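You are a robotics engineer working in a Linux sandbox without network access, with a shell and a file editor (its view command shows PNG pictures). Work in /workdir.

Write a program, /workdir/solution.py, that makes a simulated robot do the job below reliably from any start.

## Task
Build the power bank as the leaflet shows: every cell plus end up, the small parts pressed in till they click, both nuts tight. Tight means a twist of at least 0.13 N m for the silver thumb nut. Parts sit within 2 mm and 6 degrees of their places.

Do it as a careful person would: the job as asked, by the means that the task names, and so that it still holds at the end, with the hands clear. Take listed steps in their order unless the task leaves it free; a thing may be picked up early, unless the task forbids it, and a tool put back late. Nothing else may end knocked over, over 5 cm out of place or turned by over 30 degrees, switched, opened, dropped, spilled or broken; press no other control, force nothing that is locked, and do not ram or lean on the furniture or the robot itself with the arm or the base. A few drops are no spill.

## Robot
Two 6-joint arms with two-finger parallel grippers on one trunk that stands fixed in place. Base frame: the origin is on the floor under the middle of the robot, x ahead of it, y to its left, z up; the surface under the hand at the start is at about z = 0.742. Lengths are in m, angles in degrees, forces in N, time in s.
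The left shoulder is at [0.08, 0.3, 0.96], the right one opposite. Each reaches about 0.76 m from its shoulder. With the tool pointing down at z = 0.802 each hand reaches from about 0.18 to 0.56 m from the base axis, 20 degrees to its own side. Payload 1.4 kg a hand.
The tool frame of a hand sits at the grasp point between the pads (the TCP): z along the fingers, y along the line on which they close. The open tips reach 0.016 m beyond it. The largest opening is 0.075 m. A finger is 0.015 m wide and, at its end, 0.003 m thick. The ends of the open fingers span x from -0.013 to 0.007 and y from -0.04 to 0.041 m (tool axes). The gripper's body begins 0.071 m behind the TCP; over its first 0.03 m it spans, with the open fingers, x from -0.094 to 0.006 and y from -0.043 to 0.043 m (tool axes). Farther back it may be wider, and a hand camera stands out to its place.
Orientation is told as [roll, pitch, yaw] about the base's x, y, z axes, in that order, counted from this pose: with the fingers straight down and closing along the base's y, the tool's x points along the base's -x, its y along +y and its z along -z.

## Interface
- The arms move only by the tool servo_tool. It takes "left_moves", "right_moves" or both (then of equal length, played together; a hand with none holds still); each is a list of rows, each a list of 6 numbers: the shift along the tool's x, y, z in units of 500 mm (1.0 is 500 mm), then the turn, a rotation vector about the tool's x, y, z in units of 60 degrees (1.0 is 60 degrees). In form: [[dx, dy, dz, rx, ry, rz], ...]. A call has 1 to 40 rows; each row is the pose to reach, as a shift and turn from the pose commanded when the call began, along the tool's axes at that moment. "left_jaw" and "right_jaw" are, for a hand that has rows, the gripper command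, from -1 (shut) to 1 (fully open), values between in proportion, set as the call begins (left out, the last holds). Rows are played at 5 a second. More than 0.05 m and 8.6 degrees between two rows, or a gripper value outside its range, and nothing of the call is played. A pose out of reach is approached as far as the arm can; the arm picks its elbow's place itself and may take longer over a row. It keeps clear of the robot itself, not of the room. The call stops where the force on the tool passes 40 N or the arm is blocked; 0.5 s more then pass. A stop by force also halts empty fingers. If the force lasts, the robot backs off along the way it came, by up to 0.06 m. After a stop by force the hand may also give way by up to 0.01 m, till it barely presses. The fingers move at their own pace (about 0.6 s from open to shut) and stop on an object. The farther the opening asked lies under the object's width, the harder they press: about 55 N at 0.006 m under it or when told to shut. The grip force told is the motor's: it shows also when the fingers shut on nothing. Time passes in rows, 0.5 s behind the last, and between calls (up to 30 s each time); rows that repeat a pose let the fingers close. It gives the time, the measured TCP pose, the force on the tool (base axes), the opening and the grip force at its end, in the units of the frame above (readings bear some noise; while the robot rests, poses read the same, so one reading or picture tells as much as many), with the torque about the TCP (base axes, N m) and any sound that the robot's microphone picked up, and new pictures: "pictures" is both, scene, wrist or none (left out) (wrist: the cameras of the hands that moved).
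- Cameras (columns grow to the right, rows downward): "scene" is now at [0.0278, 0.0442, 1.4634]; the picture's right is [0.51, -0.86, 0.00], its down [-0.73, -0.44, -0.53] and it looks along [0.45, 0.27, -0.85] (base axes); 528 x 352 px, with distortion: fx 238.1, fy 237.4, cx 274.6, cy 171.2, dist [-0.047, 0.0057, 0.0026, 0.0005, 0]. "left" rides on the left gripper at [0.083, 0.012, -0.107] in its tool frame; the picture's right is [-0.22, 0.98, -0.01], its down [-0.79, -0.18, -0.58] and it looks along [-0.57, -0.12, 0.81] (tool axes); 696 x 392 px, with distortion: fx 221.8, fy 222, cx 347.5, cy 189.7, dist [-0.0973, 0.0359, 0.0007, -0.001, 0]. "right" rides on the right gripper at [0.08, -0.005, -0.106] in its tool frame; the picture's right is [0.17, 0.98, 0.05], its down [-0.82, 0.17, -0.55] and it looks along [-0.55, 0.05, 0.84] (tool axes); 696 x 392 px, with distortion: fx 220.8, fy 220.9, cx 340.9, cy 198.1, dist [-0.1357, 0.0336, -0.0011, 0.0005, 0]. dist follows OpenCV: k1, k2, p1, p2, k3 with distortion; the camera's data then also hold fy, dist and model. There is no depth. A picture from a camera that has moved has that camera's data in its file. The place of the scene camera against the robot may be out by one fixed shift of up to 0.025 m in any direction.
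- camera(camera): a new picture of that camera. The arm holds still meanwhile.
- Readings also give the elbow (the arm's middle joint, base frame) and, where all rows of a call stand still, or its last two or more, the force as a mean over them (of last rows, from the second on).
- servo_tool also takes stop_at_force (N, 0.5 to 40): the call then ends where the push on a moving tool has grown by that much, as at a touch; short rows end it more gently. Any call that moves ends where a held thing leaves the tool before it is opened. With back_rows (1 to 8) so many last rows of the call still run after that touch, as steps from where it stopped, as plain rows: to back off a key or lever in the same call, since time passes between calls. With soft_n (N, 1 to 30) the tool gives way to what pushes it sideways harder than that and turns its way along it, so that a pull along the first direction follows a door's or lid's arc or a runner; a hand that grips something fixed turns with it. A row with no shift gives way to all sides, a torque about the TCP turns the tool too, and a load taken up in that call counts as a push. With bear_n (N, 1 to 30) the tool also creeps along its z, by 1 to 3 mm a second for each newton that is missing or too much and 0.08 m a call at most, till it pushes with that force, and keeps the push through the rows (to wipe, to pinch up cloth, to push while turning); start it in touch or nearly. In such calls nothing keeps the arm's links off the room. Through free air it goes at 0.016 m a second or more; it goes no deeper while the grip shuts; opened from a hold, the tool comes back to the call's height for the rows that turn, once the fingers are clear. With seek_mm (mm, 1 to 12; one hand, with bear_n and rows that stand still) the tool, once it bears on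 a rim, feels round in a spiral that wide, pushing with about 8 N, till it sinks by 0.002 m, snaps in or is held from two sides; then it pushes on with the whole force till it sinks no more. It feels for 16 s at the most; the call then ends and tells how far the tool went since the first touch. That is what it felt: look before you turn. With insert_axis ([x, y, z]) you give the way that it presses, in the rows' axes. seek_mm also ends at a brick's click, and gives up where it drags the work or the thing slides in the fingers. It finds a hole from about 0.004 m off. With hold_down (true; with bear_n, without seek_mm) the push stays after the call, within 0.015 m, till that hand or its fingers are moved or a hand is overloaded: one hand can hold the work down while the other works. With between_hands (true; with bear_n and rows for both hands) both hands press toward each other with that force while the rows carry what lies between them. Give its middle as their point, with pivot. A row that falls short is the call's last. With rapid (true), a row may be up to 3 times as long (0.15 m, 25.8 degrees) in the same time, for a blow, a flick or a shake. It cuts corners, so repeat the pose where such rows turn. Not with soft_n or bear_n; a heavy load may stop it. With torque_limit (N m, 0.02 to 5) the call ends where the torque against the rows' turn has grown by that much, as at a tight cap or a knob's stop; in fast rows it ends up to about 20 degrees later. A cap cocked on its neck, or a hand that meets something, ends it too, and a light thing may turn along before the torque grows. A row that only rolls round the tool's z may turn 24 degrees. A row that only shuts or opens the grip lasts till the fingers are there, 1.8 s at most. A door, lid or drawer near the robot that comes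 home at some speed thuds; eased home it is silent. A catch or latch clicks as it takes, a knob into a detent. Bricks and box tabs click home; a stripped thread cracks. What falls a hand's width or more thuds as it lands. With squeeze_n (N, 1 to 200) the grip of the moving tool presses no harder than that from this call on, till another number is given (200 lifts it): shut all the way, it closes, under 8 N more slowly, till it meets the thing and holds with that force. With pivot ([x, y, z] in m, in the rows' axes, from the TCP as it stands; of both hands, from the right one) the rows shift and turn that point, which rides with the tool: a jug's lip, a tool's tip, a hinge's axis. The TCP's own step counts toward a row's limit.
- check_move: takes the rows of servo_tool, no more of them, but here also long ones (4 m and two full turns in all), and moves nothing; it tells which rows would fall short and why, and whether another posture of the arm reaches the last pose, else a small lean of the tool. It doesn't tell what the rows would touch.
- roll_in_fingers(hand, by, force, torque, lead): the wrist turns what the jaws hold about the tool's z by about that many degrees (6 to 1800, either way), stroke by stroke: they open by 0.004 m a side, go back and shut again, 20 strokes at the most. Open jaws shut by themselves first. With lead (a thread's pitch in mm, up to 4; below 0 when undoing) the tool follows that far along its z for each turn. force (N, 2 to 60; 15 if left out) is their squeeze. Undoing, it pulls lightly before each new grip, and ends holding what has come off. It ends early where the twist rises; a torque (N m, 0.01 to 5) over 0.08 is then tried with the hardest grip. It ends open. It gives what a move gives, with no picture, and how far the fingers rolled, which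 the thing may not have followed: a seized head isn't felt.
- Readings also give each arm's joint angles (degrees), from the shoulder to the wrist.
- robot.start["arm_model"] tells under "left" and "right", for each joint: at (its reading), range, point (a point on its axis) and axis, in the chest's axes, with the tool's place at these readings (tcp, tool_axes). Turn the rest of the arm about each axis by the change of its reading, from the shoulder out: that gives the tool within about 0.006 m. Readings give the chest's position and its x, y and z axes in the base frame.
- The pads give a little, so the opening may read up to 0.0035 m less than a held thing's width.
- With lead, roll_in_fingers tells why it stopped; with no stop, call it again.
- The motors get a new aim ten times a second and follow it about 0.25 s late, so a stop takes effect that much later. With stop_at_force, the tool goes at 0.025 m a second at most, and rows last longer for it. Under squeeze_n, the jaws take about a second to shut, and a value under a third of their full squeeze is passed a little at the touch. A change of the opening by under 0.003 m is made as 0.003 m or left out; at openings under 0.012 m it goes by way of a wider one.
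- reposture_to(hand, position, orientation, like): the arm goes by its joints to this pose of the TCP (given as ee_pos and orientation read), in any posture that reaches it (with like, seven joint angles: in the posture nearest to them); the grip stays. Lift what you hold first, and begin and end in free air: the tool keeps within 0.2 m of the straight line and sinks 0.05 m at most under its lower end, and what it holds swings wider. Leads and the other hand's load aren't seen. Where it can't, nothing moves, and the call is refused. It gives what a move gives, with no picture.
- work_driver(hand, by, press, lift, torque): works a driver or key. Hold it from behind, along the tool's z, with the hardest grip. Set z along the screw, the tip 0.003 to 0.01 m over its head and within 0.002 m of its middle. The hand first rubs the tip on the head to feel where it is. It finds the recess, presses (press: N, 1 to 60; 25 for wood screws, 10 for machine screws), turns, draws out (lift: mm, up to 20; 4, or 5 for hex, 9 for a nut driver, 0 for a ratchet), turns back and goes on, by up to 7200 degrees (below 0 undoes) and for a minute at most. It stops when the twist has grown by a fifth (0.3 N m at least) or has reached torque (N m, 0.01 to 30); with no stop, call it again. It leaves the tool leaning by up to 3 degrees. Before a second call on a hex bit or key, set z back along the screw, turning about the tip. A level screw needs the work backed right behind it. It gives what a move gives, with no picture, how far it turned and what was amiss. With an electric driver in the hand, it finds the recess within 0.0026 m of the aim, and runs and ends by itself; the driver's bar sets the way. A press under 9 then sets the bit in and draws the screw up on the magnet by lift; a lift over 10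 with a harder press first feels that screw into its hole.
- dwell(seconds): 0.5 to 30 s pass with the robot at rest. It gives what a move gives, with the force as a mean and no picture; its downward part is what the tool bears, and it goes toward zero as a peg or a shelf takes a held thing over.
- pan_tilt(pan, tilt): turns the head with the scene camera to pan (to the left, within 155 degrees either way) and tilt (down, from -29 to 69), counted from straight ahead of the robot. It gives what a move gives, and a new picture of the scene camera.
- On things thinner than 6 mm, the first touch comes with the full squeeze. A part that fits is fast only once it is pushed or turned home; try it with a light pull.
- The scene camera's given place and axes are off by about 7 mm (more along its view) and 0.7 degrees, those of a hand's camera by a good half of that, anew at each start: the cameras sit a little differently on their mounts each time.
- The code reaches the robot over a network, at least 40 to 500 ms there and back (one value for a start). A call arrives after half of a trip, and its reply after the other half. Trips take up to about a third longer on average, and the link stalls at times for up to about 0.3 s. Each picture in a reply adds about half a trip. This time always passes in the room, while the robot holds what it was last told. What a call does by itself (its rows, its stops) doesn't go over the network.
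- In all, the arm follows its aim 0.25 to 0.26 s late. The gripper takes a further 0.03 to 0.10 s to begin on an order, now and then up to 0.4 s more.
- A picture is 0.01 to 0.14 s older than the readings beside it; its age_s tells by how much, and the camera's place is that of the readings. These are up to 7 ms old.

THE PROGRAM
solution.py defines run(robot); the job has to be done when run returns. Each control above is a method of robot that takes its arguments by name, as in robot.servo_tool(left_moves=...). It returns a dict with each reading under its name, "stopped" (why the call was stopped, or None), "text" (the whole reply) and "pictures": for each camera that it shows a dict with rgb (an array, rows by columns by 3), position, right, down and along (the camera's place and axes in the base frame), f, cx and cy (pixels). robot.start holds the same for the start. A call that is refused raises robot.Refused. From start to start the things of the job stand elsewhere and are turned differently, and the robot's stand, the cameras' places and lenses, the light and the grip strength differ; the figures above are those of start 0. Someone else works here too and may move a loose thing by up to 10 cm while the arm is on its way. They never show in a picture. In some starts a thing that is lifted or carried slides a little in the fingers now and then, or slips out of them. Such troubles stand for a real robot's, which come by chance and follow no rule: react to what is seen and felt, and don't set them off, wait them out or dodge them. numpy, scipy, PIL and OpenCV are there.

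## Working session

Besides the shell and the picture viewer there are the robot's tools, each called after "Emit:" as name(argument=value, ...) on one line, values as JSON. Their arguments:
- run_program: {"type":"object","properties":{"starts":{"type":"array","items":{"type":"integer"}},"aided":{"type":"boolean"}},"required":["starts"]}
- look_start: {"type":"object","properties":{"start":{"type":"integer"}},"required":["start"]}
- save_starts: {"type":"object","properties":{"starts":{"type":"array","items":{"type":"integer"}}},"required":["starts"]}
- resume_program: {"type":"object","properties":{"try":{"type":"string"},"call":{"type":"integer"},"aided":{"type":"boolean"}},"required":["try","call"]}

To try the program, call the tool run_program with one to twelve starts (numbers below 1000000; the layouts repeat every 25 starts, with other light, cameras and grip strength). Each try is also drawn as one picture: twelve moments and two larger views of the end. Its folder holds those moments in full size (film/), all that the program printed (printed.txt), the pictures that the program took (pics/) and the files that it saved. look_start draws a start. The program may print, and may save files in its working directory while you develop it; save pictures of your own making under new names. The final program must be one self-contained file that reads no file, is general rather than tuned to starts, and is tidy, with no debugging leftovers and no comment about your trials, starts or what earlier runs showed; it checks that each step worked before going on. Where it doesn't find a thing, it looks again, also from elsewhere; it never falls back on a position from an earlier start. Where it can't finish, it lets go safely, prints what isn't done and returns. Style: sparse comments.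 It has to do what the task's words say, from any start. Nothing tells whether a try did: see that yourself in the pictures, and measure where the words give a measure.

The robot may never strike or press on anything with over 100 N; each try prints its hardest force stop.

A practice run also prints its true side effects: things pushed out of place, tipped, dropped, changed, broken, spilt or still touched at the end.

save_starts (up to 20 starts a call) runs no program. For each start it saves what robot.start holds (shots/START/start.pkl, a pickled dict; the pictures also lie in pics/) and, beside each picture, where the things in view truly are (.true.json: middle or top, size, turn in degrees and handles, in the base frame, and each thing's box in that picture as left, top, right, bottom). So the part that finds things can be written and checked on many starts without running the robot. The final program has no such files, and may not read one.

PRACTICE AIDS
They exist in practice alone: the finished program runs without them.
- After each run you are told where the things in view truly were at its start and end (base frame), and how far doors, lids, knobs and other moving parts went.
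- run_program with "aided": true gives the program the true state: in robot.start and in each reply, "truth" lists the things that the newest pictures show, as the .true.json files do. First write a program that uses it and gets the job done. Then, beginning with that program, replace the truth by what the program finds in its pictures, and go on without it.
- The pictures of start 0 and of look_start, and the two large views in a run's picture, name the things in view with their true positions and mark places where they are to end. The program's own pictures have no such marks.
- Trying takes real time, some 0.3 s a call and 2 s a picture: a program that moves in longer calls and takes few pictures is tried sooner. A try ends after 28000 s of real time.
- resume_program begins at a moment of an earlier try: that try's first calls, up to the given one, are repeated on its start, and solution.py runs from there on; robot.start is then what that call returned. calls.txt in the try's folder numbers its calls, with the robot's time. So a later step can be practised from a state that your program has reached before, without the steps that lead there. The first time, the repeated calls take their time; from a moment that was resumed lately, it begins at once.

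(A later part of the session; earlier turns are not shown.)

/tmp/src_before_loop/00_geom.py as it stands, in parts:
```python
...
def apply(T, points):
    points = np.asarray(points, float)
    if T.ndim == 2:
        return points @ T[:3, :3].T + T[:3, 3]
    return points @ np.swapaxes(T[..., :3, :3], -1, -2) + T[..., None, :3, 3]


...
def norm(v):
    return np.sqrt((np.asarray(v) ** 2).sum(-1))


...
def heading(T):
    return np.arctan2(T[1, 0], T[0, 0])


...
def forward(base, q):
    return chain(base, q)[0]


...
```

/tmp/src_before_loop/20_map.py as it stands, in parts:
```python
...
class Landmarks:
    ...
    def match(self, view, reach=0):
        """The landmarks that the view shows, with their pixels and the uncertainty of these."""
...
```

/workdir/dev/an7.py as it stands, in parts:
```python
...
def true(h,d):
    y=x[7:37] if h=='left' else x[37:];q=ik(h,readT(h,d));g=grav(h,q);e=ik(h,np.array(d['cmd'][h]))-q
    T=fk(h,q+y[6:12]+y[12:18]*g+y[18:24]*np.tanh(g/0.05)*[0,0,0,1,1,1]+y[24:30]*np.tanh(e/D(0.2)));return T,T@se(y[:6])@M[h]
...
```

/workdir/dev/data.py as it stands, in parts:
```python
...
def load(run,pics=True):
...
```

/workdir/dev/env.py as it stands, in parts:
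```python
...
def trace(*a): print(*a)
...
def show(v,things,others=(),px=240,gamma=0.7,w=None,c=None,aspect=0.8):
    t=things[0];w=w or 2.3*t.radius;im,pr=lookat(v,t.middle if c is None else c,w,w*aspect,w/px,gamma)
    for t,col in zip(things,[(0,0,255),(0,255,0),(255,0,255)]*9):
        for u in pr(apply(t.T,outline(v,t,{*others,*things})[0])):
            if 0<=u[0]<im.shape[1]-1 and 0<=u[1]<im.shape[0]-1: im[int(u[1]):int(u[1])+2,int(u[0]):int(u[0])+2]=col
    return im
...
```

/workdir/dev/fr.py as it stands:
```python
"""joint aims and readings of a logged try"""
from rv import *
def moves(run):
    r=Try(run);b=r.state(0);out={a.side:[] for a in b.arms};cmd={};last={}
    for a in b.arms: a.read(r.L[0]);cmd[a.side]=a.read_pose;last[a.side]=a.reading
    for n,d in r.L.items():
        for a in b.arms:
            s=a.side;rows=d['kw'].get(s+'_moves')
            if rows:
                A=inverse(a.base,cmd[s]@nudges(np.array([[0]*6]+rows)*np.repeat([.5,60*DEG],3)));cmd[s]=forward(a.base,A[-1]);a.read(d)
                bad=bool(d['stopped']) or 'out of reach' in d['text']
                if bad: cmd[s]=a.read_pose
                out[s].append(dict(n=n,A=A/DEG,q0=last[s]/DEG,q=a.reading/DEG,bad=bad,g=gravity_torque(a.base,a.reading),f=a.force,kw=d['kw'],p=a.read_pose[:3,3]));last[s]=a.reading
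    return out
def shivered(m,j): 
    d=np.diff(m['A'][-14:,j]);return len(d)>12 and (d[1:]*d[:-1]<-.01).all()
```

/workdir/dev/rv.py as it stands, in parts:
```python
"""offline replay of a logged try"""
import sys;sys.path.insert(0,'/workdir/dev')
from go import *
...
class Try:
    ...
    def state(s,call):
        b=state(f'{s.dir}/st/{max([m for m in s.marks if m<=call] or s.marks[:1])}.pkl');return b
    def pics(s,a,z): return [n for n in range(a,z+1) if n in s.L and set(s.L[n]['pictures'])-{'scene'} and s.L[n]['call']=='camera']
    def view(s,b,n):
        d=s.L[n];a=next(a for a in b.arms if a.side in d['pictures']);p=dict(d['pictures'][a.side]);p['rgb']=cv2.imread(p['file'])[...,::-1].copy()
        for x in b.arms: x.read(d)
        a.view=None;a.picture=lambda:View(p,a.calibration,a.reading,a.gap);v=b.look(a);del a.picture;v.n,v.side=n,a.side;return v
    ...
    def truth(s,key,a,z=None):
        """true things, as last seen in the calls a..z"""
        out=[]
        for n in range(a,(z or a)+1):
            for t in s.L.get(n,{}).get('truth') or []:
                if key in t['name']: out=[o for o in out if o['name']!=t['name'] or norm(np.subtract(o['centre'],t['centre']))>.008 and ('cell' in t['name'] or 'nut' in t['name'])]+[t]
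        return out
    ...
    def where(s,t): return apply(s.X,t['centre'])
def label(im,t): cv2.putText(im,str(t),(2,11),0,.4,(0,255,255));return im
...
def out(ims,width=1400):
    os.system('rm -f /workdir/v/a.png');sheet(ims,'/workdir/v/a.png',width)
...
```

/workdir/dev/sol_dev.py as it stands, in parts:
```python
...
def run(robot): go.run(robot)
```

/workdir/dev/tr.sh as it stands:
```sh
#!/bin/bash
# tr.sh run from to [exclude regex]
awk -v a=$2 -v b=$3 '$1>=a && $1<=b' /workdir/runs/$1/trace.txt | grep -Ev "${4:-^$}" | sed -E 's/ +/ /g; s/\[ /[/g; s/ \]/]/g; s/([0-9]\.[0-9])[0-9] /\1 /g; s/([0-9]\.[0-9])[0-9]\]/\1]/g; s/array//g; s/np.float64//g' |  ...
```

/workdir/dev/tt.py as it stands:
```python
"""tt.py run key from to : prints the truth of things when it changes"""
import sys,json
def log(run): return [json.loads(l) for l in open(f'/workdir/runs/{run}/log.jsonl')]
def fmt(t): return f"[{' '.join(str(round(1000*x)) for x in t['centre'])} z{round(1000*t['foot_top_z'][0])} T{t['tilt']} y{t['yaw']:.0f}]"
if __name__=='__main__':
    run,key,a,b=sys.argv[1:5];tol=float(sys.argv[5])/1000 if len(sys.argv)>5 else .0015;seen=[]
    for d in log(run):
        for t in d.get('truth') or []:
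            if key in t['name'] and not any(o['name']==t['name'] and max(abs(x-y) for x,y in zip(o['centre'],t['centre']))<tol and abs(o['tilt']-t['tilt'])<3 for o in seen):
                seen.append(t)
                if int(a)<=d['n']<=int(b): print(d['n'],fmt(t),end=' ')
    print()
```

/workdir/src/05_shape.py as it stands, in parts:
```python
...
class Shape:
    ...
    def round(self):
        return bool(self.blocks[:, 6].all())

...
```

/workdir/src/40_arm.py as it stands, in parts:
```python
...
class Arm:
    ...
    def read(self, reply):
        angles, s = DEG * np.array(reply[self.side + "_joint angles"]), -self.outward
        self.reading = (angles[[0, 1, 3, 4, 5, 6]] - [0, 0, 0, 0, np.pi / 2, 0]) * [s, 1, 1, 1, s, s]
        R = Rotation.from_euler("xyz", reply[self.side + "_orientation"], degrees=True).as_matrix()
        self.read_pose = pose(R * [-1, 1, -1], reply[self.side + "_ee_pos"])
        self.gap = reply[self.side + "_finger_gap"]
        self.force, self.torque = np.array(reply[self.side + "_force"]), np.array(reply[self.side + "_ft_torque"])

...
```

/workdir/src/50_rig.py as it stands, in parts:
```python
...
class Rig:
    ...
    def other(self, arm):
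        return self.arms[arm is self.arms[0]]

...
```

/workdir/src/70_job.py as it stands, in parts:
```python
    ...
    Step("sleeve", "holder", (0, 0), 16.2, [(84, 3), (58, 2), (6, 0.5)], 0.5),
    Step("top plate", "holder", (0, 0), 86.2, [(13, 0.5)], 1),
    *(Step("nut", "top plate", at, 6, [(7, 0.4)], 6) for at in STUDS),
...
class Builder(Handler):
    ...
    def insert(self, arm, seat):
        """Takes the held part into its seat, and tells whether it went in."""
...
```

```bash
cd /workdir; cat > /tmp/a.py <<'E'
import sys;sys.path.insert(0,'/workdir/dev')
from fr import *
for run in('043.1','043.2','043.4','043.7'):
    M=pickle.load(open(f'/tmp/{run}.pkl','rb'));d=json.loads(open(f"/workdir/runs/{run.replace('.','_start')}/log.jsonl").readline())
    for s,L in M.items():
        base=np.array([.06,.3 if s=='left' else -.3,.96]);S=[m for m in L if shivered(m,1) and shivered(m,2)]
        if len(S)<9: S=L
        E=np.array([np.r_[Rotation.from_matrix((forward(base,m['q']*DEG)@inv(forward(base,m['A'][-1]*DEG)))[:3,:3]).as_rotvec()/DEG,(forward(base,m['q']*DEG)-forward(base,m['A'][-1]*DEG))[:3,3]/MM] for m in L[:11]+S])
        print(run,s[0],d[s+'_orientation'],'bad',[m['n'] for m in L if m['bad']][:3],np.median(E[:11],0).round(1),*[np.median(e,0).round(1) for e in np.array_split(E[11:],2)])
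E
python /tmp/a.py | tr -s ' '
```

```text
043.1 l [0.5, 0.3, 0.2] bad [261] [-0.1 0.3 0.3 -0.4 -0. 1.2] [-0. 0.3 0.1 -1.1 0.6 -1.3] [-0.2 0.3 0.1 -0.5 -0.9 -0.3]
043.1 r [0.4, 0.2, 0.2] bad [] [-0.1 0.3 -0.3 1.4 0.2 -0.4] [-0.3 0.6 -0. 0.8 -4.8 2.6] [-0.4 0.5 0.1 0.8 -5.6 3.4]
043.2 l [0.3, -0.2, 0.0] bad [] [-0. 0.4 0.4 0.6 0.5 -0.3] [ 0.3 0.5 0. -1.6 1.2 -3.9] [ 0.1 0.2 -0. -0.4 1.3 -2.3]
043.2 r [-0.9, 0.2, -0.3] bad [] [-0. 0.2 -0.3 -0.1 1. -2.5] [-0.1 0.3 -0. -1.6 -0.8 -2.1] [-0.2 0.2 0. -0.9 0.2 -1.8]
043.4 l [0.3, -0.4, 0.0] bad [345, 386, 440] [ 0.1 0.3 0.3 0.4 -0.1 -0.5] [ 0.7 0.7 0.2 -1.8 2. -6.2] [ 0.6 0.5 0.1 -1.4 2.1 -5.5]
043.4 r [-0.8, 0.4, -0.1] bad [] [ 0. 0.3 -0.4 -0.2 -0. -0. ] [-0.4 0.3 -0. -1.9 -1. -3.9] [-0.9 -0. -0.1 -1.8 -3.1 -8.9]
043.7 l [0.8, 0.2, 0.2] bad [155] [-0. 0.2 0.4 0.8 0.4 0.1] [ 0. 0.3 0.1 -1.3 0.7 -2.5] [ 0.2 0.4 0. -1.3 1. -3. ]
043.7 r [0.8, -0.1, 0.2] bad [] [-0.1 0. -0.5 0.2 -0.2 -1.4] [ 0.4 0.6 -0.8 0. -2.9 -1.2] [ 0.6 0.4 -0.7 -2.2 -1.7 -0.6]
```

```bash
cd /workdir; cat > /tmp/a.py <<'E'
import sys;sys.path.insert(0,'/workdir/dev')
from fr import *
ims=[]
for run in('043.1','043.2','043.4','043.7'):
    M=pickle.load(open(f'/tmp/{run}.pkl','rb'))
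    for s,L in M.items():
        base=np.array([.06,.3 if s=='left' else -.3,.96]);im=np.full((200,690,3),255,np.uint8);N=min(L[-1]['n'],1600);im[50]=im[150]=180
        for m in L:
            lag=np.array([0 if shivered(m,j) else np.clip((m['q']-m['q0'])[j]*9,-1,1) if abs(m['A'][-1]-m['A'][max(-5,-len(m['A']))])[j]<.8 else np.sign(m['A'][-1]-m['A'][max(-5,-len(m['A']))])[j] for j in range(6)])*Arm.DRAG*.9
            A,B=forward(base,m['q']*DEG+lag),forward(base,m['A'][-1]*DEG);e=np.r_[Rotation.from_matrix((A@inv(B))[:3,:3]).as_rotvec()/DEG*25,(A-B)[:3,3]/MM*3.5]
            for k in range(6): cv2.circle(im,(int(m['n']/N*689),int(50+100*(k>2)-e[k])),2 if shivered(m,1) else 1,[(0,0,255),(0,160,0),(255,0,0)][k%3],-1)
        cv2.putText(im,f'{run} {s} {N}',(300,103),0,.4,(0,0,0));ims.append(im)
out(ims)
E
python /tmp/a.py; python - <<'E'
import json,re,collections,glob
C=collections.Counter()
for f in glob.glob('/workdir/runs/043*/log.jsonl'):
    for l in open(f):
        d=json.loads(l)
        for t in d['text'].split('\n'):
            if not re.match(r'(left_|right_|time|chest|head|stops so|\w+ joints allow)',t): C[re.sub(r'-?[\d.]+','#',t)[:150]]+=1
for t,n in C.most_common(14): print(n,t)
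E
```

```text
2722 taken
21 the left forearm leant on something, up to # N
18 stopped in row # (left hand): the arm was blocked; the commanded pose is now the measured one
12 heard: snap
2 stopped in row # (left hand): the held thing left the tool; the commanded pose is now the measured one
```

View /workdir/v/a.png

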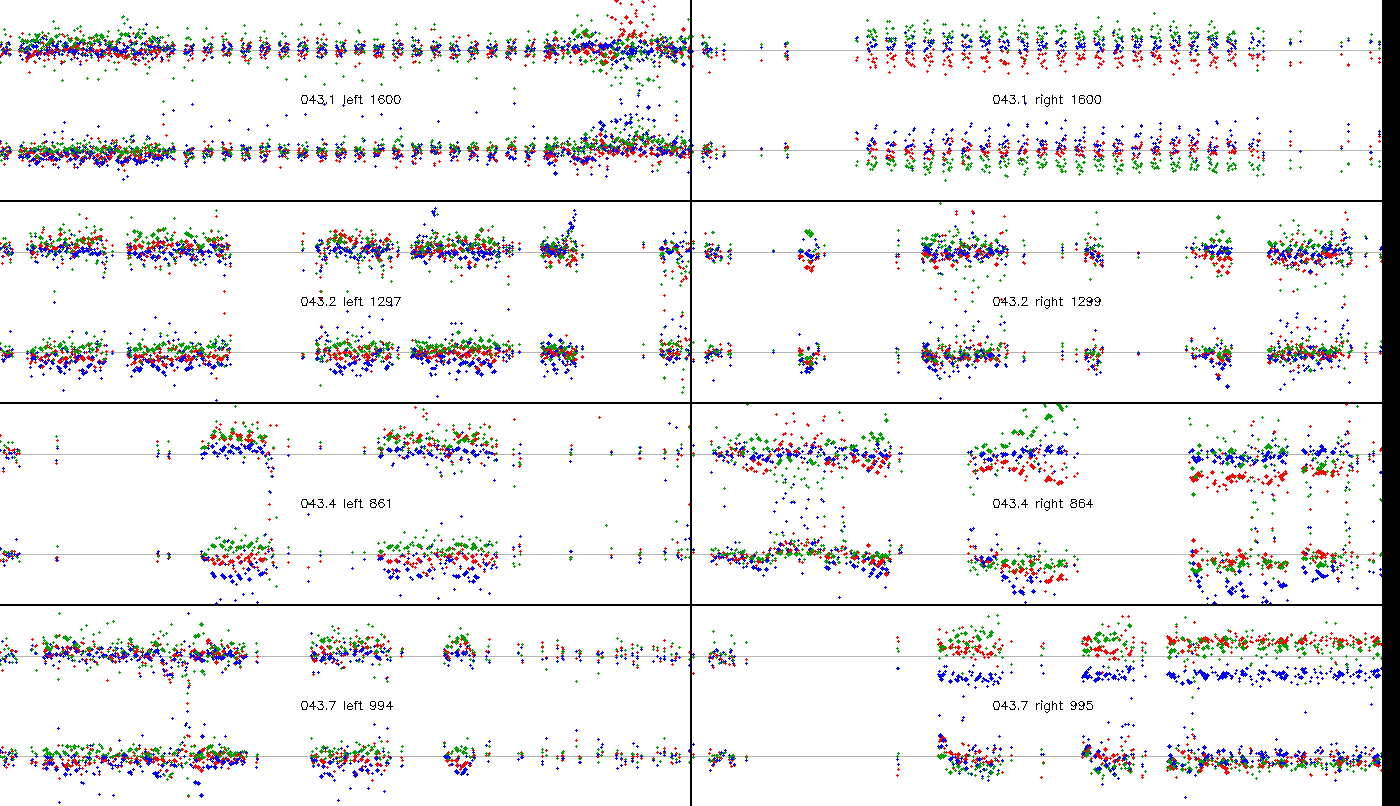

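```bash
cd /workdir; cat > /tmp/a.py <<'E'
import sys;sys.path.insert(0,'/workdir/dev')
from fr import *
M=pickle.load(open(f'/tmp/043.2.pkl','rb'))
for m in M['right']:
    if 1112<m['n']<1142: print(m['n'],len(m['A']),(m['A'][-1]-m['A'][0]).round(1),(m['q']-m['q0']).round(1),(m['A'][-1]-m['q']).round(1),(m['p']/MM-[490,60,840]).round(1))
for run in('043.1','043.2','043.4','043.7'):
  for s,L in pickle.load(open(f'/tmp/{run}.pkl','rb')).items():
    D=[m for m in L if len(m['A'])==9 and norm((m['A'][-1]-m['A'][0])[[0,2,3,4,5]])<.01]
    if D: print(run,s[0],len(D),np.percentile([(m['A'][-1]-m['q'])[1] for m in D],[0,10,25,50,75,90,100]))
E
python /tmp/a.py | tr -s ' '
```

```text
1113 20 [ 0.3 1.2 -4.3 3.4 0.6 -0.1] [ 0.3 1.7 -4.6 4.2 0.6 0. ] [-0.1 -0.3 0.4 -0.5 -0.2 -0.1] [ 7. 7.8 18.2]
1115 16 [ 0. 0. -0. -0.1 0.2 -0.1] [ 0. 0. 0.1 -0.5 0.2 -0.2] [-0.1 -0.3 0.3 -0. -0.2 -0. ] [ 8.8 8.8 18.4]
1117 16 [ 0. -0. -0. 0.3 0. 0. ] [-0.1 0.1 0. 0.3 -0.2 0. ] [-0. -0.4 0.3 -0.1 0. 0. ] [ 8. 6.7 16.9]
1119 9 [ 0. 1.6 -0. 0. 0. 0. ] [0.1 0.1 0. 0.2 0.1 0.1] [-0.1 1.1 0.3 -0.3 -0.1 -0.1] [ 7.1 7. 16. ]
1121 41 [ 0.2 0.8 -0.5 -0.5 0.2 0.2] [ 0. 0.3 -0.3 0.7 0. 0. ] [ 0.1 1.6 0. -1.5 0.2 0.1] [ 5.3 6. 13.9]
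1122 17 [-0.2 -1.6 0.5 0.5 -0.2 -0.2] [-0.1 -0.2 0.2 -0.2 0.1 0. ] [-0. 0.2 0.4 -0.8 -0.2 -0.1] [ 6.1 5.1 14.3]
1125 19 [ 0.3 0.3 -2.4 2.3 0.3 -0.4] [ 0.4 0.8 -2.3 1.6 0.2 -0.4] [-0.2 -0.4 0.3 -0. -0.1 -0.1] [ 6.4 9.5 18. ]
1127 18 [-0.3 -0.2 0.3 -0.1 -0. -0.1] [-0.4 -0.2 0. 0.2 0. -0.1] [-0. -0.3 0.6 -0.3 -0.1 -0.2] [ 8.3 6. 18.8]
1129 16 [ 0. 0. -0. -0.1 -0.3 0.1] [ 0.1 0. 0.6 -0.6 -0.3 -0.1] [-0.1 -0.3 -0. 0.2 -0.1 0. ] [ 7.7 7. 17.4]
1131 9 [ 0. 1.6 -0. 0. -0. 0. ] [-0.1 0.2 -0.2 0.2 0. -0.1] [-0. 1.1 0.2 -0. -0.1 0.1] [ 7.6 6.6 16.3]
1133 41 [ 0.1 -1.1 -0.1 -0.2 -0.2 -0.4] [ 0. 0.1 -0.6 0.6 -0.5 0.1] [ 0.1 -0.1 0.7 -0.9 0.1 -0.4] [ 7.4 7.3 17.7]
1134 17 [-0.1 0.2 0.1 0.2 0.2 0.4] [0.1 0.1 0.1 0.3 0.8 0.2] [-0.1 0. 0.7 -0.9 -0.4 -0.2] [ 6.1 5.2 15.1]
1137 19 [ 0.5 0.6 -3.2 2.8 1.1 0.2] [ 0.4 1. -2.8 2.3 1. 0.1] [-0. -0.3 0.3 -0.4 -0.3 -0.1] [ 6.5 7.7 19.1]
1139 16 [ 0. 0. -0. -0.1 0.1 -0. ] [ 0. -0.1 -0.3 0.2 0. -0.1] [-0. -0.2 0.6 -0.7 -0.2 -0. ] [ 7.5 7.5 20.7]
1141 9 [-0. 1.9 -0. 0. -0. 0. ] [-0.1 0.4 -0.1 -0.3 0. -0.1] [ 0.1 1.3 0.7 -0.4 -0.2 0.1] [ 8.2 7.5 17.4]
043.1 l 83 [0.31 0.65 0.78 0.94 1.15 1.36 1.72]
043.2 l 34 [0.46 0.63 0.78 0.9 0.97 1.1 1.41]
043.2 r 19 [0.76 0.8 0.98 1.09 1.19 1.3 1.43]
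043.4 l 15 [0.6 0.67 0.78 0.83 0.89 0.96 1.17]
043.4 r 22 [0.04 0.68 0.92 1. 1.5 1.91 2.08]
043.7 l 17 [0.45 0.56 0.71 0.85 1.13 1.19 1.25]
043.7 r 10 [1.14 1.18 1.21 1.25 1.5 1.54 1.57]
```

```bash
cd /workdir; W=90 dev/tr.sh 043_start1 2240 2352 "trim|miss|ADV"; python dev/tt.py 043_start1 nut 2246 2390 .5; cat > /tmp/a.py <<'E'
import sys,re;sys.path.insert(0,'/workdir/dev')
from rv import *
ims=[]
for run,n0 in(('043.1',1871),('043.1',1994),('043.1',2243),('043.2',837),('043.1',2489)):
    r=Try(run);b=r.state(n0);a=next(a for a in b.arms if a.held);t=a.held;top=b.seat.base
    g=[int(l.split()[0]) for l in open(r.dir+'/trace.txt') if 'gauge' in l and int(l.split()[0])>n0][0]
    for side in(a.side,b.other(a).side):
        n=[n for n in r.pics(n0,g) if side in r.L[n]['pictures']][-1];v=r.view(b,n);ims.append(label(show(v,[t,top],b.scene.things,230,w=.05,aspect=1,c=b.seat.at(.012)[:3,3]),f'{v.n}{v.side[0]} {v.support:.0f} {norm(v.eye-t.middle):.2f} L{np.arccos(-inv(a.grip)[2,2])/DEG:.0f}'))
out(ims)
E
python /tmp/a.py
```

```text
2240 seen [0.2 0.2 -0.3] 0.3 0.8 25
2242 gap 18.5 20.5
2243 gauge [0.3 0.4 0.2 -0.0 -0.5 0.0] [38, 33] 0.9 None
2250 gauge [-0.6 -0.4 0.3 -0.8 2.9 -0.2] [36, 31] 0.9 (([-0.11, 0.09, -0.0]), 0.78)
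2260 depth [-0.5 -0.3 -2.9 -0.6 0.1 0.1] [0.3 -0.2 1.]
2263 gauge [-0.4 0.2 0.0 0.1 1.5 -0.1] [35, 30] 0.9 (([0.04, -0.04, 0.2]), 0.76)
2269 depth [-0.0 -0.1 -3.1 -0.5 0.1 -0.0] [-0.3 1.1 0.8]
2272 gauge [-0.4 -0.2 0.1 -0.0 0.4 -0.0] [32, 28] 0.9 (([0.03, -0.26, 0.1]), 0.78)
2280 depth [0.0 -0.4 -2.6 -0.6 0.4 -0.0] [-3.2 0.9 1.1]
2283 gauge [-0.8 -0. 0.0 0.1 1. 0.0] [29, 25] 0.9 (([-0.32, 0.28, -0.2]), 0.72)
2291 depth [0.1 -0.0 -2.2 -0.4 0.2 -0.1] [-0.5 -0.1 1.3]
2294 gauge [-0.2 -0.0 -0.0 -0.2 0.7 -0.3] [30, 26] 0.9 (([0.25, 0.06, 0.1]), 0.73)
2304 depth [-0.4 -0.0 -3.1 -0.5 0.3 -0.1] [-0.7 0.3 1.]
2307 gauge [-0.1 -0.0 -0. -0.4 0.7 0.1] [32, 28] 0.8 (([0.05, -0.18, 0.2]), 0.8)
2319 depth [-0.2 -0.1 -3.1 -0.4 0.2 -0.0] [-2.9 0.4 0.6]
2322 gauge [-0.1 -0.3 0.1 0.2 0.5 0.1] [32, 27] 0.8 (([0.15, -0.14, -0.1]), 0.78)
2328 depth [-0.1 -0.1 -3.2 -0.6 0.1 0.3] [-2.4 0.4 2.1]
2331 gauge [-0.3 0.0 0.0 -0.1 0.4 -0.0] [26, 21] 0.9 (([-0.26, 0.3 , -0.2]), 0.76)
2339 depth [-0.2 -0.2 -3.0 -0.5 0.4 -0.0] [-3.6 0.9 -0.3]
2346 gauge [0.8 0.2 -0.1 0.8 -2.4 -0.5] [29, 24] 1.0 None
2348 gauge [-0.7 -0.0 0.8 0.6 0.1 0.4] [33, 28] 0.9 None
2350 plan nut [541.5 350.8 747.4] left 1.0 5
2251 [470 288 858 z851 T2 y-163] 2253 [472 289 858 z851 T2 y-163] 2255 [469 289 857 z850 T1 y-163] 2257 [470 289 858 z851 T2 y-162] 2259 [468 290 847 z840 T0 y-162] 2261 [469 290 858 z851 T1 y-162] 2264 [470 288 859 z851 T2 y-162] 2266 [470 289 860 z853 T2 y-162] 2268 [467 290 847 z840 T0 y-162] 2268 [446 388 843 z836 T0 y175] 2270 [469 290 852 z845 T1 y-161] 2273 [470 287 858 z851 T2 y-161] 2275 [469 288 858 z851 T1 y-161] 2279 [467 290 848 z841 T1 y-161] 2281 [467 290 855 z848 T0 y-161] 2292 [469 290 855 z848 T0 y-161] 2295 [468 288 859 z852 T1 y-160] 2297 [472 289 860 z853 T2 y-160] 2305 [471 289 855 z848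 T1 y-160] 2310 [470 288 856 z849 T2 y-160] 2312 [471 290 857 z850 T2 y-160] 2320 [470 289 856 z849 T1 y-160] 2325 [470 289 859 z852 T1 y-160] 2332 [469 287 857 z850 T2 y-160] 2334 [469 289 856 z849 T1 y-160] 2340 [469 289 854 z848 T1 y-160] 2342 [466 310 882 z874 T8 y-66] 2343 [548 348 867 z860 T1 y37] 2344 [547 349 763 z756 T1 y37] 2345 [548 350 763 z756 T1 y37] 2347 [548 350 752 z745 T1 y37] 2361 [510 281 906 z895 T17 y-64] 2362 [466 288 873 z867 T1 y-147] 2363 [466 288 857 z850 T1 y-147] 2366 [469 289 858 z851 T3 y-146] 
```

View /workdir/v/a.png

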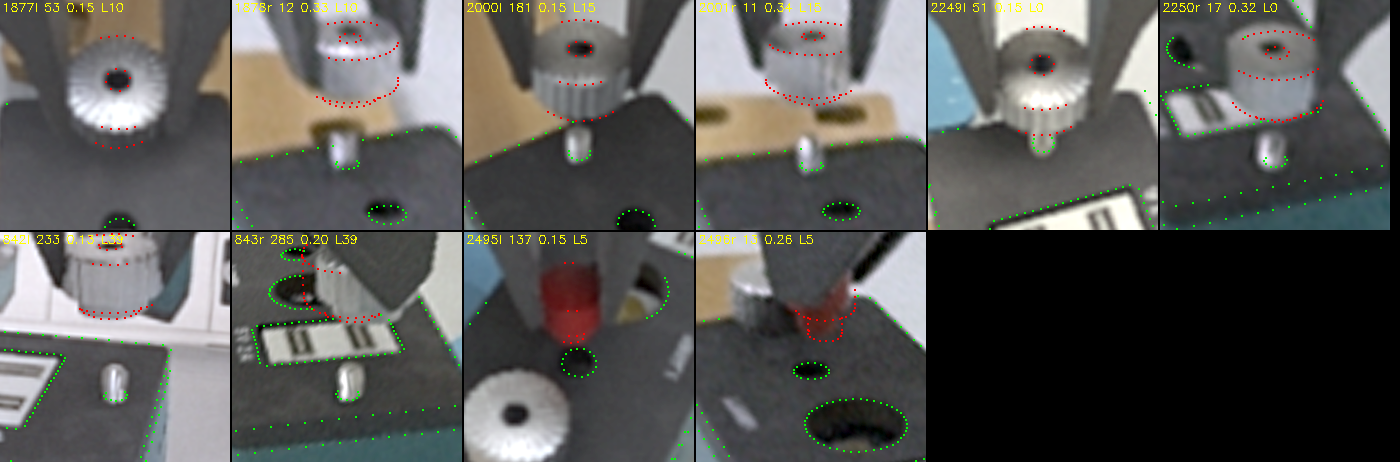

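```bash
cd /workdir; cat > /tmp/a.py <<'E'
import sys,re;sys.path.insert(0,'/workdir/dev')
from rv import *
for run,a,z in(('043.1',1871,2229),('043.1',2360,2473),('043.2',748,1086)):
    r=Try(run);o=[]
    for l in open(r.dir+'/trace.txt'):
        w=l.split()
        if w[0].isdigit() and a<int(w[0])<=z and w[1] in('depth','inspect','stroke','twist'):
            n=int(w[0]);top=r.truth('top plate',n)[0];tool=min((r.L[n][s+'_ee_pos'] for s in('left','right')),key=lambda p:norm(np.subtract(p,top['centre'])));t=min(r.truth('nut',n),key=lambda t:norm(np.subtract(t['centre'],tool)));d=rot(2,-top['yaw']*DEG)@np.subtract(t['centre'],top['centre'])/MM
            h=round((t['foot_top_z'][0]-top['foot_top_z'][1])/MM)
            o.append(f"{n}({abs(d[0])-49*top['size'][0]/.116:.0f},{d[1]:.0f},h{h},T{t['tilt']}|{l.split('[')[1].split()[2][:4]})" if w[1]=='depth' else f"{w[1][:2]}{h}/{t['yaw']:.0f}"+(' '+re.sub(r'[ .]+',' ',l[l.index('['):-1])+'\n' if w[1]=='twist' else ''))
    print(*o)
E
python /tmp/a.py
```

```text
1886(-0,0,h4,T0|-3.5) 1893(1,1,h4,T0|-2.8) 1906(-1,0,h2,T18|-3.4) 1915(1,-0,h4,T0|-2.9) 1926(1,-0,h4,T1|-3.9) 1939(1,-1,h4,T1|-3.4) 1952(1,-1,h4,T18|-3.5) 1967(1,-0,h3,T37|-2.9) 2007(-0,-1,h4,T0|-2.3) 2020(-0,0,h5,T0|-1.2) 2023(0,-2,h4,T1|-1.3) 2032(0,-1,h4,T0|-1.8) 2035(1,-0,h4,T0|-1.9) 2046(-0,0,h5,T0|-2.4) 2057(-0,-1,h5,T0|-1.9) 2059(1,-1,h4,T0|-2.0) 2068(1,1,h4,T1|-1.1) 2070(1,1,h5,T0|-1.2) 2081(-0,0,h4,T0|-2.5) 2094(-0,-1,h4,T0|-2.8) 2134(1,1,h4,T0|-3.0) in4/-13 st4/133 st4/-69 st3/72 st3/-145 st2/2 st2/156 st1/-62 st1/80 st0/-134 tw0/-166 [ 0 0 -2 2 3 0 2 -1 3 -1 4 4 6 7 10 7 10 7 ]
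 st0/-167 st0/-167 tw0/174 [ 0 0 11 17 18 19 18 21 22 26 ]

2373(-0,-1,h4,T0|-2.8) in4/-148 st4/7 st4/149 st3/-67 st3/80 st2/-128 st2/13 st1/155 st1/-55 st0/97 st0/64 st0/62 tw0/39 [ 0 0 10 5 12 10 16 14 17 18 17 22 19 16 10 2 -4 -5 ]
 st0/39 st0/39 tw0/34 [ 0 0 19 26 28 ]

762(4,2,h6,T4|1.41) 764(-0,-0,h4,T0|-1.3) in4/48 st4/-168 st3/-24 st3/111 st2/-114 st2/21 st1/156 st1/-69 st0/67 st0/57 tw0/47 [ 0 0 9 18 20 20 21 27 ]
 849(-1,6,h7,T2|1.11) 852(-1,4,h8,T2|1.76) 863(-3,11,h2,T2|-2.0) 872(-4,12,h0,T2|-3.6) 883(-4,15,h2,T4|-1.7) 885(-4,16,h3,T4|-1.0) 894(-4,18,h3,T7|-0.8) 897(-4,18,h4,T7|-0.5) 906(-6,20,h0,T11|-3.2) 917(-4,24,h2,T12|-1.5) 920(-5,22,h0,T12|-3.5) 929(-7,24,h1,T14|-2.5) 991(1,0,h4,T0|-3.2) 1000(1,0,h5,T3|-2.0) 1009(1,0,h4,T0|-2.1) in4/99 st4/-52 st4/139 st3/-28 st3/170 st3/1 st2/-165 st2/37 st1/-133 st1/60 st1/-98 st0/123 tw0/103 [ 0 0 11 6 10 14 12 9 10 3 -3 13 19 15 17 24 25 ]
```

```bash
cd /workdir; W=120 dev/tr.sh 043_start2 830 930 "trim|miss|ADV|depth"; cat > /tmp/a.py <<'E'
import sys,re;sys.path.insert(0,'/workdir/dev')
from rv import *
ims=[]
r=Try('043.2');b=r.state(837);a=next(a for a in b.arms if a.held);t=a.held;top=b.seat.base
for n in (837,842,843,852,853,863,864,866,872,873,875,885,886,929,930):
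    if n in r.pics(n,n) and len(ims)<12:
        v=r.view(b,n);T=min(r.truth('nut',n),key=lambda x:norm(r.where(x)-t.middle));print(n,(apply(inv(a.tool),r.where(T))-apply(inv(a.tool),t.middle)).round(4)/MM,end=' ');ims.append(label(show(v,[t,top],b.scene.things,230,w=.06,aspect=1),f'{v.n}{v.side[0]} {v.support:.0f}'))
out(ims)
E
python /tmp/a.py
```

```text
834 seen [-0.1 0.7 0.3] 0.4 0.7 111
836 gap 18.599999999999998 20.9
837 gauge [0.7 0.4 0.0 -0.2 -0.3 0.1] [46] 0.8 None
843 gauge [0.4 2.7 0.8 3.1 -0.0 0.4] [40, 34] 0.5 (([-0.55, 0.9 , -0.7]), 0.87)
855 gauge [-0.8 4.9 1.5 1.0 1.3 -0.8] [47] 0.6 (([-0.09, 0.04, -0.]), 0.88)
866 gauge [0.1 1.8 0.5 -0.3 0.7 -0.2] [34, 34] 0.5 (([-0. , -0.02, 0.0]), 0.88)
875 gauge [0.4 3.3 0.4 2.1 -1.6 0.5] [37, 33] 0.4 (([0.02, -0.07, 0.0]), 0.88)
888 gauge [1.1 3.3 -0.0 2.6 -1.3 -0.4] [30, 29] 0.3 (([0.16, -0.04, -0.0]), 0.87)
900 gauge [-1.0 4.0 2.2 4.5 -1.4 0.1] [33, 31] 0.4 (([-0.09, 0. , -0.0]), 0.89)
909 gauge [1.6 1.3 -0.0 0.8 -0.3 -0.1] [32, 27] 0.3 (([0.02, 0.06, -0.0]), 0.89)
923 gauge [-0.6 2.5 0.5 1.1 -2.3 -0.0] [30, 24] 0.4 (([-0.14, -0.05, 0.0]), 0.87)
837 [-1.  -0.7  2.1] 842 [-1.5 -0.2  3.3] 843 [-1.5 -0.2  3.3] 852 [-1.3  0.4  2.9] 863 [-1.1  0.1  3.8] 866 [-5.2  0.1 -0.6] 872 [-1.2 -0.2  3.7] 875 [-8.1 -1.  -2.1] 885 [-1.6 -0.1  3.8] 929 [-1.5  0.3  2.6] 
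```

View /workdir/v/a.png

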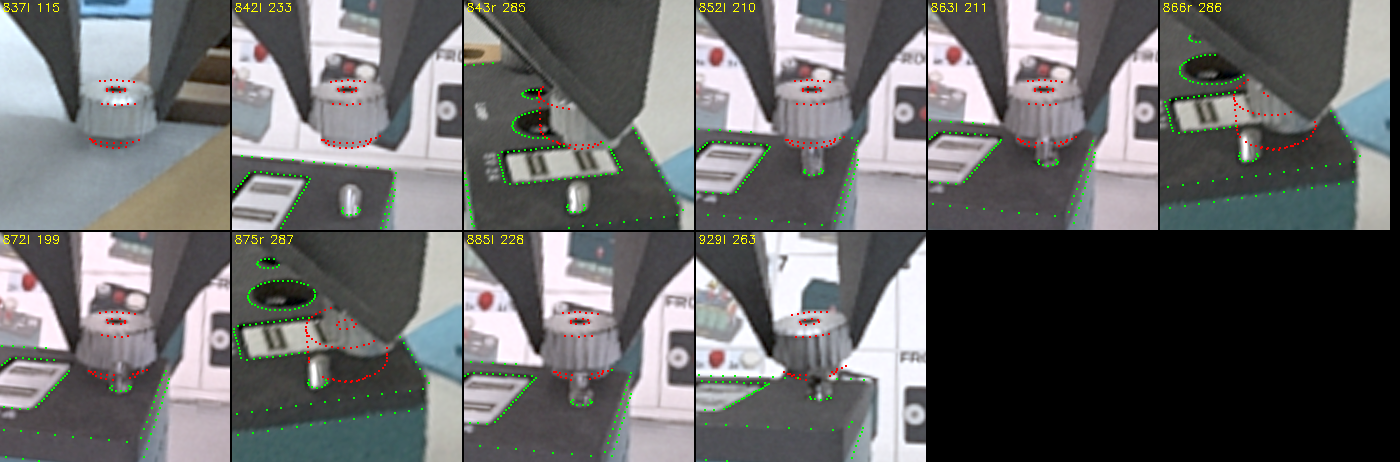

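```bash
cd /workdir; cat > /tmp/a.py <<'E'
import glob,json,collections,numpy as np
R=collections.defaultdict(list)
for d in glob.glob('/workdir/shots/*'):
    S={}
    for f in glob.glob(d+'/pics/*.true.json'):
        j=json.load(open(f))
        for t in (j if isinstance(j,list) else j.get('things',[])):
            if 'size' in t and t.get('tilt',0)==0: S[t['name']]=t['size']
    if 'black top plate' in S:
        for n,s in S.items(): R[n].append([S['black top plate'][0]/.116,*s])
for n,a in R.items():
    a=np.array(a)
    if len(a)>3 and any(k in n for k in('cell','nut','dome','button','chip','port','board','plate','sleeve')): p=np.polyfit(a[:,0]-1,a[:,1:]*1000,1);print(n,len(a),p[1].round(1),(p[0]/p[1]).round(2),(a[:,1:]*1000-np.outer(a[:,0]-1,p[0])-p[1]).std(0).round(2))
print(sorted(round(a[0],2) for a in R['black top plate']))
E
python /tmp/a.py; for f in runs/043*/trace.txt; do grep " gap " $f | awk '{printf "%.1f/%s\n",$3,$4}' | sort -t/ -k2 -n -u | tr '\n' ' '; echo; done
```

```text
pink round cell 31 [18.1 18.1 65. ] [0.98 0.98 1.  ] [0.25 0.25 0.29]
green round cell 31 [18.1 18.1 65. ] [0.98 0.98 1.  ] [0.25 0.25 0.29]
teal case sleeve 31 [116.   54.   69.8] [1.   1.01 0.98] [0.   0.29 0.36]
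yellow contact plate 31 [105.9  43.9   6. ] [1.01 1.03 0.  ] [0.42 0.28 0.  ]
black top plate 31 [116.  54.   6.] [1.   1.01 0.  ] [0.   0.29 0.  ]
blue charge board 31 [70. 36.  6.] [1.03 0.99 0.  ] [0.31 0.27 0.  ]
white port block 29 [16.  30.  15.2] [1.14 1.14 1.11] [0.22 0.27 0.27]
square lamp chip 28 [18. 18.  6.] [ 1.1  1.1 -0. ] [0.23 0.23 0.  ]
silver thumb nut 30 [20. 20. 13.] [0.97 0.97 1.3 ] [0.22 0.22 0.26]
white lamp dome 4 [25.4 25.4 18.4] [0.91 0.91 1.26] [0. 0. 0.]
[0.94, 0.94, 0.94, 0.94, 0.95, 0.95, 0.95, 0.95, 0.96, 0.96, 0.97, 0.97, 0.97, 0.98, 0.98, 0.98, 0.99, 1.0, 1.02, 1.03, 1.03, 1.04, 1.04, 1.05, 1.05, 1.05, 1.05, 1.05, 1.06, 1.06, 1.06]
12.1/12.6 17.5/18.4 18.4/20.5 25.0/26.4 30.1/30.7 35.8/36.8 44.6/45.0 55.1/55.3 
12.5/12.8 17.9/18.8 19.8/20.9 26.2/26.9 30.4/31.3 36.8/37.6 45.1/45.9 58.2/56.4 
17.3/18.2 29.9/30.3 35.6/36.3 44.3/44.4 
16.1/17.2 41.4/42.1 51.1/51.6 
```

```bash
cd /workdir; cat > dev/en.py <<'E'
"""per attempt: estimated miss | true miss (mm), for parts with truth"""
from rv import *
KEY={v:k for k,v in NAMES.items()}
def true_miss(r,n,k,tool):
    st=STEPS[k];end=max(r.L)
    if st.name in('button','dome'): return ''
    T=r.truth(KEY[st.name],n);t=min(T,key=lambda t:norm(np.subtract(t['centre'],tool)));z=r.done.get(k)
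    if not z: return '|?'
    f=min(r.truth(KEY[st.name],z),key=lambda x:norm((r.where(x)-r.seats[k])[:2]));d=rot(2,-r.yaw)@np.subtract(t['centre'],f['centre'])/MM
    return f"|{d[0]:.0f},{d[1]:.0f},{d[2]:.0f}"+(f"T{t['tilt']}" if t['tilt']>3 else '')
def report(run,steps=range(18),least=0):
    r=Try(run);L=[l.split() for l in open(r.dir+'/trace.txt') if l[:1].isdigit()];r.done={};b=r.state(10**6);r.yaw=heading(b.scene.holder.T)
    r.seats={k:t.middle for k,t in enumerate(b.scene.stack[1:])}
    for w in L[::-1]:
        if w[1]=='ADV': r.done[int(w[2])-1]=int(w[0])
    O=collections.defaultdict(list);k=-1
    for w in L:
        n=int(w[0]);l=' '.join(w)
        if w[1]=='ADV': k=int(w[2])
        if k not in steps: continue
        if w[1]=='depth': e=np.array(l.split('[')[1].split(']')[0].split(),float);O[k].append(f"({e[0]:.1f},{e[1]:.1f},{e[2]:.1f}{true_miss(r,n,k,r.seats.get(k,b.scene.holder.middle)+(.03*UP if k<8 else 0))})".replace('0.','.').replace('-0','0'))
        elif w[1]=='gauge' and 'None' not in l: O[k].append(f'g{n}')
        elif w[1]=='press': O[k].append('p'+w[2]+'!'*('snap' in l))
        elif w[1]=='inspect': e=np.array(l.split('[')[1].split(']')[0].split(),float);O[k].append(f'I{n}[{norm(e[:2]):.1f},{e[2]:.1f},{norm(e[3:5]):.0f}d,{w[-2]}]')
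        elif w[1] in('plan','TROUBLE'): O[k].append(w[1][0].upper()+str(n)+(f'{w[-3][0]}L{w[-1]}' if w[1]=='plan' else ''))
    for k,o in O.items():
        if sum(x[0]=='g' for x in o)-len(STEPS[k].mouths)>=least: print(run,k,*o)
if __name__=='__main__':
    for run in sys.argv[3:]: report(run,eval(sys.argv[1]),int(sys.argv[2]))
E
python dev/en.py "[*range(14),16,17]" 1 043.1 043.2 043.4 043.7 | cut -c1-900
```

```text
043.1 2 P148lL5 g163 (.2,.4,-1.6|-23,0,0) (-.7,.3,-2.9|-23,0,0) g174 (-.5,.1,-1.2|-1,0,17) (.2,-.2,-.9|-2,0,17) g190 (-.5,.8,-3.0|-1,0,15) I206[0.4,0.3,0d,0.69]
043.1 7 P1270NLNone T1300 P1316lL20 g1330 (-1.3,1.1,-5.5|-22,0,0) g1339 (-.5,-.1,-1.7|-3,-4,14T171) (-.9,.9,-1.0|-3,-4,15T170) g1353 (-1.2,.8,-2.0|2,-2,18T174) (1.9,-.1,-.5|0,1,20T174) g1362 (.2,.0,-1.9|0,-1,19T176) (-1.1,2.2,-2.1|-2,-3,19T176) g1376 (-.5,-.5,-3.5|1,-1,16T179) I1388[0.8,0.5,2d,0.28]
043.1 8 P1388lL35 g1416 (-2.7,1.3,2.8|-2,-1,31) (-2.1,1.8,3.3|-1,-1,31) g1424 (-3.1,1.5,3.1|-2,-1,31) (-3.3,1.2,2.7|-2,-1,31) g1433 (-2.5,1.3,3.0|-1,-1,31) (-2.8,.4,3.1|-1,-2,31) g1445 (-2.3,1.4,2.9|-1,-1,31) (-1.1,.8,3.2|0,-2,31) g1456 (-3.9,2.0,3.2|-2,-1,31) (-1.5,2.0,3.6|0,0,32) g1468 (-2.2,1.5,3.3|0,-1,31) (-2.2,3.4,3.6|0,1,31) g1486 (-3.1,1.7,3.1|-1,-1,31) (-2.4,2.8,3.2|-1,0,31) g1496 (-1.6,2.2,3.0|2,0,31) (-1.0,2.1,3.4|2,0,31) T1508 g1511 (-2.3,1.0,3.5|2,-1,31) (-4.0,.5,3.5|0,-2,31) g1523 g1523 g1523 g1523 g1523 g1523 g1523 P1532lL10 T1536 P1536lL15 T1540 P1558lL5 g1579 (.2,-.1,.4|4,-1,30) (-2.6,-1.3,-2.9|1,-1,27) I1595[0.7,-0.3,0d,0.62]
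043.1 9 P1595lL10 g1621 (-.3,-1.1,-1.3|0,-1,1) (-.3,-1.1,-1.3|0,-1,1) g1630 (-.2,-.1,-1.4|0,0,1) p8 p15 p21! I1649[0.0,-0.9,1d,0.38]
043.1 12 P1723lL15 g1741 (-.2,2.7,-4.7|0,-1,80) g1752 (-.2,2.4,-6.5|0,-1,52) g1761 (-.3,.7,-1.2|0,0,5) (-1.5,1.5,-.2|1,-1,6) g1771 (.3,-.6,.8|-1,1,7) (-1.9,-.5,.2|1,2,6) g1787 (-.3,.5,-1.2|0,0,5) (-.4,1.0,-.8|0,0,5) g1799 (-1.1,.8,-1.4|1,1,5) (-.2,1.0,-4.5|0,0,1) I1818[1.0,0.7,0d,0.41]
043.1 13 P1818lL5 g1829 (.0,-.8,-1.8|1,0,11) (.9,-.4,.4|2,0,13) g1838 (-.2,-1.7,-4.1|1,-1,8) I1858[0.9,1.2,0d,0.57]
043.1 16 P2473lL5 g2496 (-.0,-.3,-.9) (-.5,-.9,.0) g2510 (.1,-.5,-.3) (.2,-.2,-.5) g2528 (.2,.6,-1.1) (1.2,-.6,-.7) g2537 (-.0,.5,.0) (-.6,.5,.1) g2553 (-.5,.4,-.6) (.3,.9,-.3) g2566 (-.1,.3,-.6) (-.2,.9,-.7) g2576 (-.1,.7,-.9) (-.2,.5,-.5) g2587 (.2,.1,-.3) (-.1,.3,-.3) P2613lL0 g2635 (.4,-1.0,-2.6) p8 p15 p21 p27 p33 I2654[0.9,4.1,1d,0.43] p8 p15 p21 p27 p33 I2671[3.7,5.8,3d,0.38] P2671lL5 g2685 (-.2,-.2,-.5) (-.9,-.8,.1) g2699 (-.6,.8,-.6) (-2.1,.1,-.3) g2709 (-.7,.6,-.9) (.6,-.7,-1.1) g2722 (-.0,-.2,-2.0) (.5,-1.6,-1.1) g2731 (-1.2,1.3,-3.1) p8 p15 p21 p27 p33 I2750[3.1,1.7,3d,0.39] P2750lL0 p8 p15 p21 p27 p33 I2772[0.6,1.1,1d,0.61] p8 p15 p21! I2787[1.0,-0.3,2d,0.53]
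043.2 2 P139lL30 g155 (.8,-1.3,-.1|-22,1,0) (.8,-3.1,-.8|-22,1,0) g165 (-.7,-.2,-3.9|-22,1,0) g174 (-.2,.9,-1.7|2,1,17) (-.3,1.6,-.5|2,1,19) g186 (-.3,-.4,-3.5|0,0,18) I200[1.4,-0.4,1d,0.75]
043.2 5 P275lL25 g286 (.7,-.1,-.9|-22,1,0) (1.2,-.8,1.4|-22,1,0) g295 (-.5,.1,.4|-22,1,0) (-.5,1.1,-2.5|-22,1,0) g307 (-.5,.0,-1.7|0,0,16) (-.2,-.1,-.9|0,0,17) g321 (-.5,.2,-4.3|0,0,14) I339[1.0,-0.2,0d,0.72]
043.2 7 P375lL25 g392 (-.5,-1.4,-5.3|-23,0,0) g401 (-.7,.1,-.7|0,0,17) (.1,.0,-1.5|0,0,16) g416 (-.6,-.7,-1.7|-1,0,17) (-.8,-.8,-3.9|0,0,15) I431[1.1,-0.1,1d,0.73]
043.2 12 P609lL55 g628 (.2,-.1,-.1|-5,0,85) (.5,.1,-.4|-5,-1,85) g638 (1.1,1.6,-3.3|-1,-1,82) g647 (-.1,.2,1.0|1,-2,61) (-1.6,.1,-2.0|1,-2,58) g657 (.2,1.3,-3.3|-1,-1,55) g666 (-.6,-.2,-.3|0,0,4) (-.8,.7,-3.1|0,-1,1) I685[1.8,0.2,1d,0.35]
043.2 16 P1086rL40 g1100 (.7,-.3,-.6) (1.4,-.6,-.5) g1112 (.2,.4,2.6) (-2.6,-1.0,.6) g1124 (.5,-1.1,2.5) (-2.1,-1.1,.6) g1136 (1.8,-.5,3.8) (-2.4,.1,.8) g1146 (.5,.1,2.2) (-1.7,-.8,.9) g1156 (1.6,-.4,3.4) (-1.4,-.1,.5) g1169 (1.2,-1.4,2.8) (-.9,-3.1,1.1) g1180 (.3,-.2,1.8) (-1.4,.9,.6) P1195rL35 g1213 (.8,-.1,.5) (.4,.3,-4.0) p8 p15 p21 p27 p33 I1241[0.3,1.1,2d,0.65] p8 p15 p21! I1256[0.1,-0.2,0d,0.17]
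043.4 0 P59rL40 g74 (.3,.1,-2.2|0,0,63) g83 (.3,-.5,-.2|-1,1,18) (.2,-.4,-1.4|-1,1,16) g92 (2.2,-2.1,6.2|-8,1,19T4) (4.9,-1.0,6.0|-9,-1,19) g108 (1.9,-1.7,6.2|-8,0,19T4) (2.9,-1.7,6.3|-9,-1,19T4) g120 (1.4,-2.2,6.0|-8,0,19T4) (2.8,-1.4,6.0|-9,-1,19) g130 (1.5,-2.5,5.8|-9,1,19T4) (2.8,-1.7,5.8|-9,-1,19) g148 (1.9,-1.8,6.0|-9,-1,19T4) (1.2,-1.5,6.0|-8,0,19T4) g168 (-.3,.6,-1.1|-4,-2,16T7) (-.6,.1,-.6|-3,-1,16T8) g177 (-.1,.3,-1.5|-5,-2,14T8) (-.4,.3,-3.8|-4,-2,12T8) p5 p10 I196[0.5,0.1,0d,0.46]
043.4 1 P196rL35 g214 (.9,.2,-1.0|-2,2,65) (1.4,-.7,-.6|-2,3,66) g224 (.2,-.2,-.6|-2,2,66) (-1.1,.6,-3.4|-1,0,63) g236 (.1,-.2,-.6|-1,1,17) (-.5,-.9,-2.5|0,1,15) I251[0.4,-0.1,0d,0.65]
043.4 2 P251lL50 g265 (1.7,-.3,.0|1,1,67) (1.1,1.4,-1.2|-1,1,65) g277 (-.8,.1,-1.7|1,-1,65) (-.2,-1.0,.0|2,1,66) g287 (-1.8,1.0,-1.6|0,-1,64) (-.4,-.3,-1.2|2,1,65) g297 (-2.0,.9,-1.8|1,-2,65) (-2.6,.9,-2.5|1,-2,64) g309 (-.3,.2,-1.6|1,0,17) (1.1,-2.7,.1|4,1,18) g325 (-.6,.4,-1.4|0,-1,17) (-.6,.7,-2.3|0,0,16) p5 p10 I344[1.5,-0.1,2d,0.55]
043.4 4 P385rL30 T387 P387rL30 g402 (-1.3,-.8,-1.7|0,-1,64) (-.4,.6,1.4|-1,0,67) g411 (-1.6,-.2,-1.8|-1,-1,64) (-.6,-.5,-2.1|0,0,64) g423 (-1.1,-.7,-2.7|0,0,15) I439[0.4,0.1,1d,0.56]
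043.4 6 P472lL45 g485 (-.9,1.6,-4.6|0,-1,61) g494 (.3,-1.6,.8|2,2,18) (.6,.4,-.3|1,1,17) g508 (-.5,.6,.5|-1,0,18) (-.3,.7,.7|-1,0,18) g522 (-.2,-.5,-.4|1,1,17) (.1,-.7,-.4|1,1,17) g536 (.5,.0,-.8|0,1,17) (-.2,.1,-3.0|0,1,14) I555[1.2,0.1,1d,0.59]
043.4 7 P555lL45 g570 (-.8,.1,-1.6|-1,0,64) (.5,-1.2,1.4|0,-1,67) g580 (-.9,-1.3,-4.4|-1,-1,62) g589 (1.1,1.2,1.9|1,1,19) (-.3,-1.3,.2|0,-1,18) g607 (-.1,-.5,-2.7|0,0,14) I623[0.4,-0.0,0d,0.58]
043.7 0 P62lL25 g81 (-.1,.1,-2.3|1,0,60) g94 (.1,-.8,-1.7|1,0,15) (-1.2,.0,.1|0,1,16) g110 (-.2,.6,-.8|1,1,15) (-.8,4.2,.9|2,4,17) g128 (-.1,-.7,-6.0|1,0,10) I146[0.9,-0.1,0d,0.59]
043.7 2 P208lL35 g224 (1.2,-1.5,-4.1|-2,-3,58T4) g233 (.6,.7,1.0|-2,-1,12T5) (-.7,-1.3,-.8|-3,-1,10T7) g251 (.6,-.3,-.6|-2,-1,12T6) (.3,-.4,-2.3|-2,0,11T6) p5 p10 I278[0.3,-0.0,0d,0.71]
043.7 3 P278NLNone P306NLNone P327NLNone P354rL35 g373 (-.2,-.8,-3.4|1,1,58) g382 (-.6,-1.1,-1.1|1,0,16) (-1.1,-.4,.8|0,0,17) g394 (.5,1.4,1.0|-1,2,17) (-.2,.1,.6|0,1,17) g412 (.4,-.1,-.5|0,2,16) (-.5,.1,-.7|0,1,15) g430 (1.6,1.4,-.9|-1,3,17) (.3,-.5,-6.5|1,1,11) I447[0.2,0.2,0d,0.62]
043.7 5 P495lL25 g510 (.3,-1.6,-1.1|1,-2,61) (1.1,-1.9,-1.1|1,-2,61) g520 (-.5,.5,-3.1|1,1,59) g529 (-.2,-1.6,-.9|0,-1,16) (-.3,.6,1.7|1,1,18) g542 (.2,-1.0,-.8|1,0,15) (.7,-.7,-2.6|1,0,14) I562[0.7,0.2,1d,0.72]
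043.7 6 P562rL30 g582 (.1,.6,1.3|-1,0,63) (1.5,-.0,.8|-2,0,62) g596 (-.7,.6,-3.1|0,0,59) g607 (.1,-.8,.9|-1,1,17) (-.4,-2.5,2.9|0,2,19) g623 (.9,-1.8,1.9|-2,3,17) (-1.1,2.4,-2.0|0,0,13) I640[0.8,0.4,0d,0.69]
```

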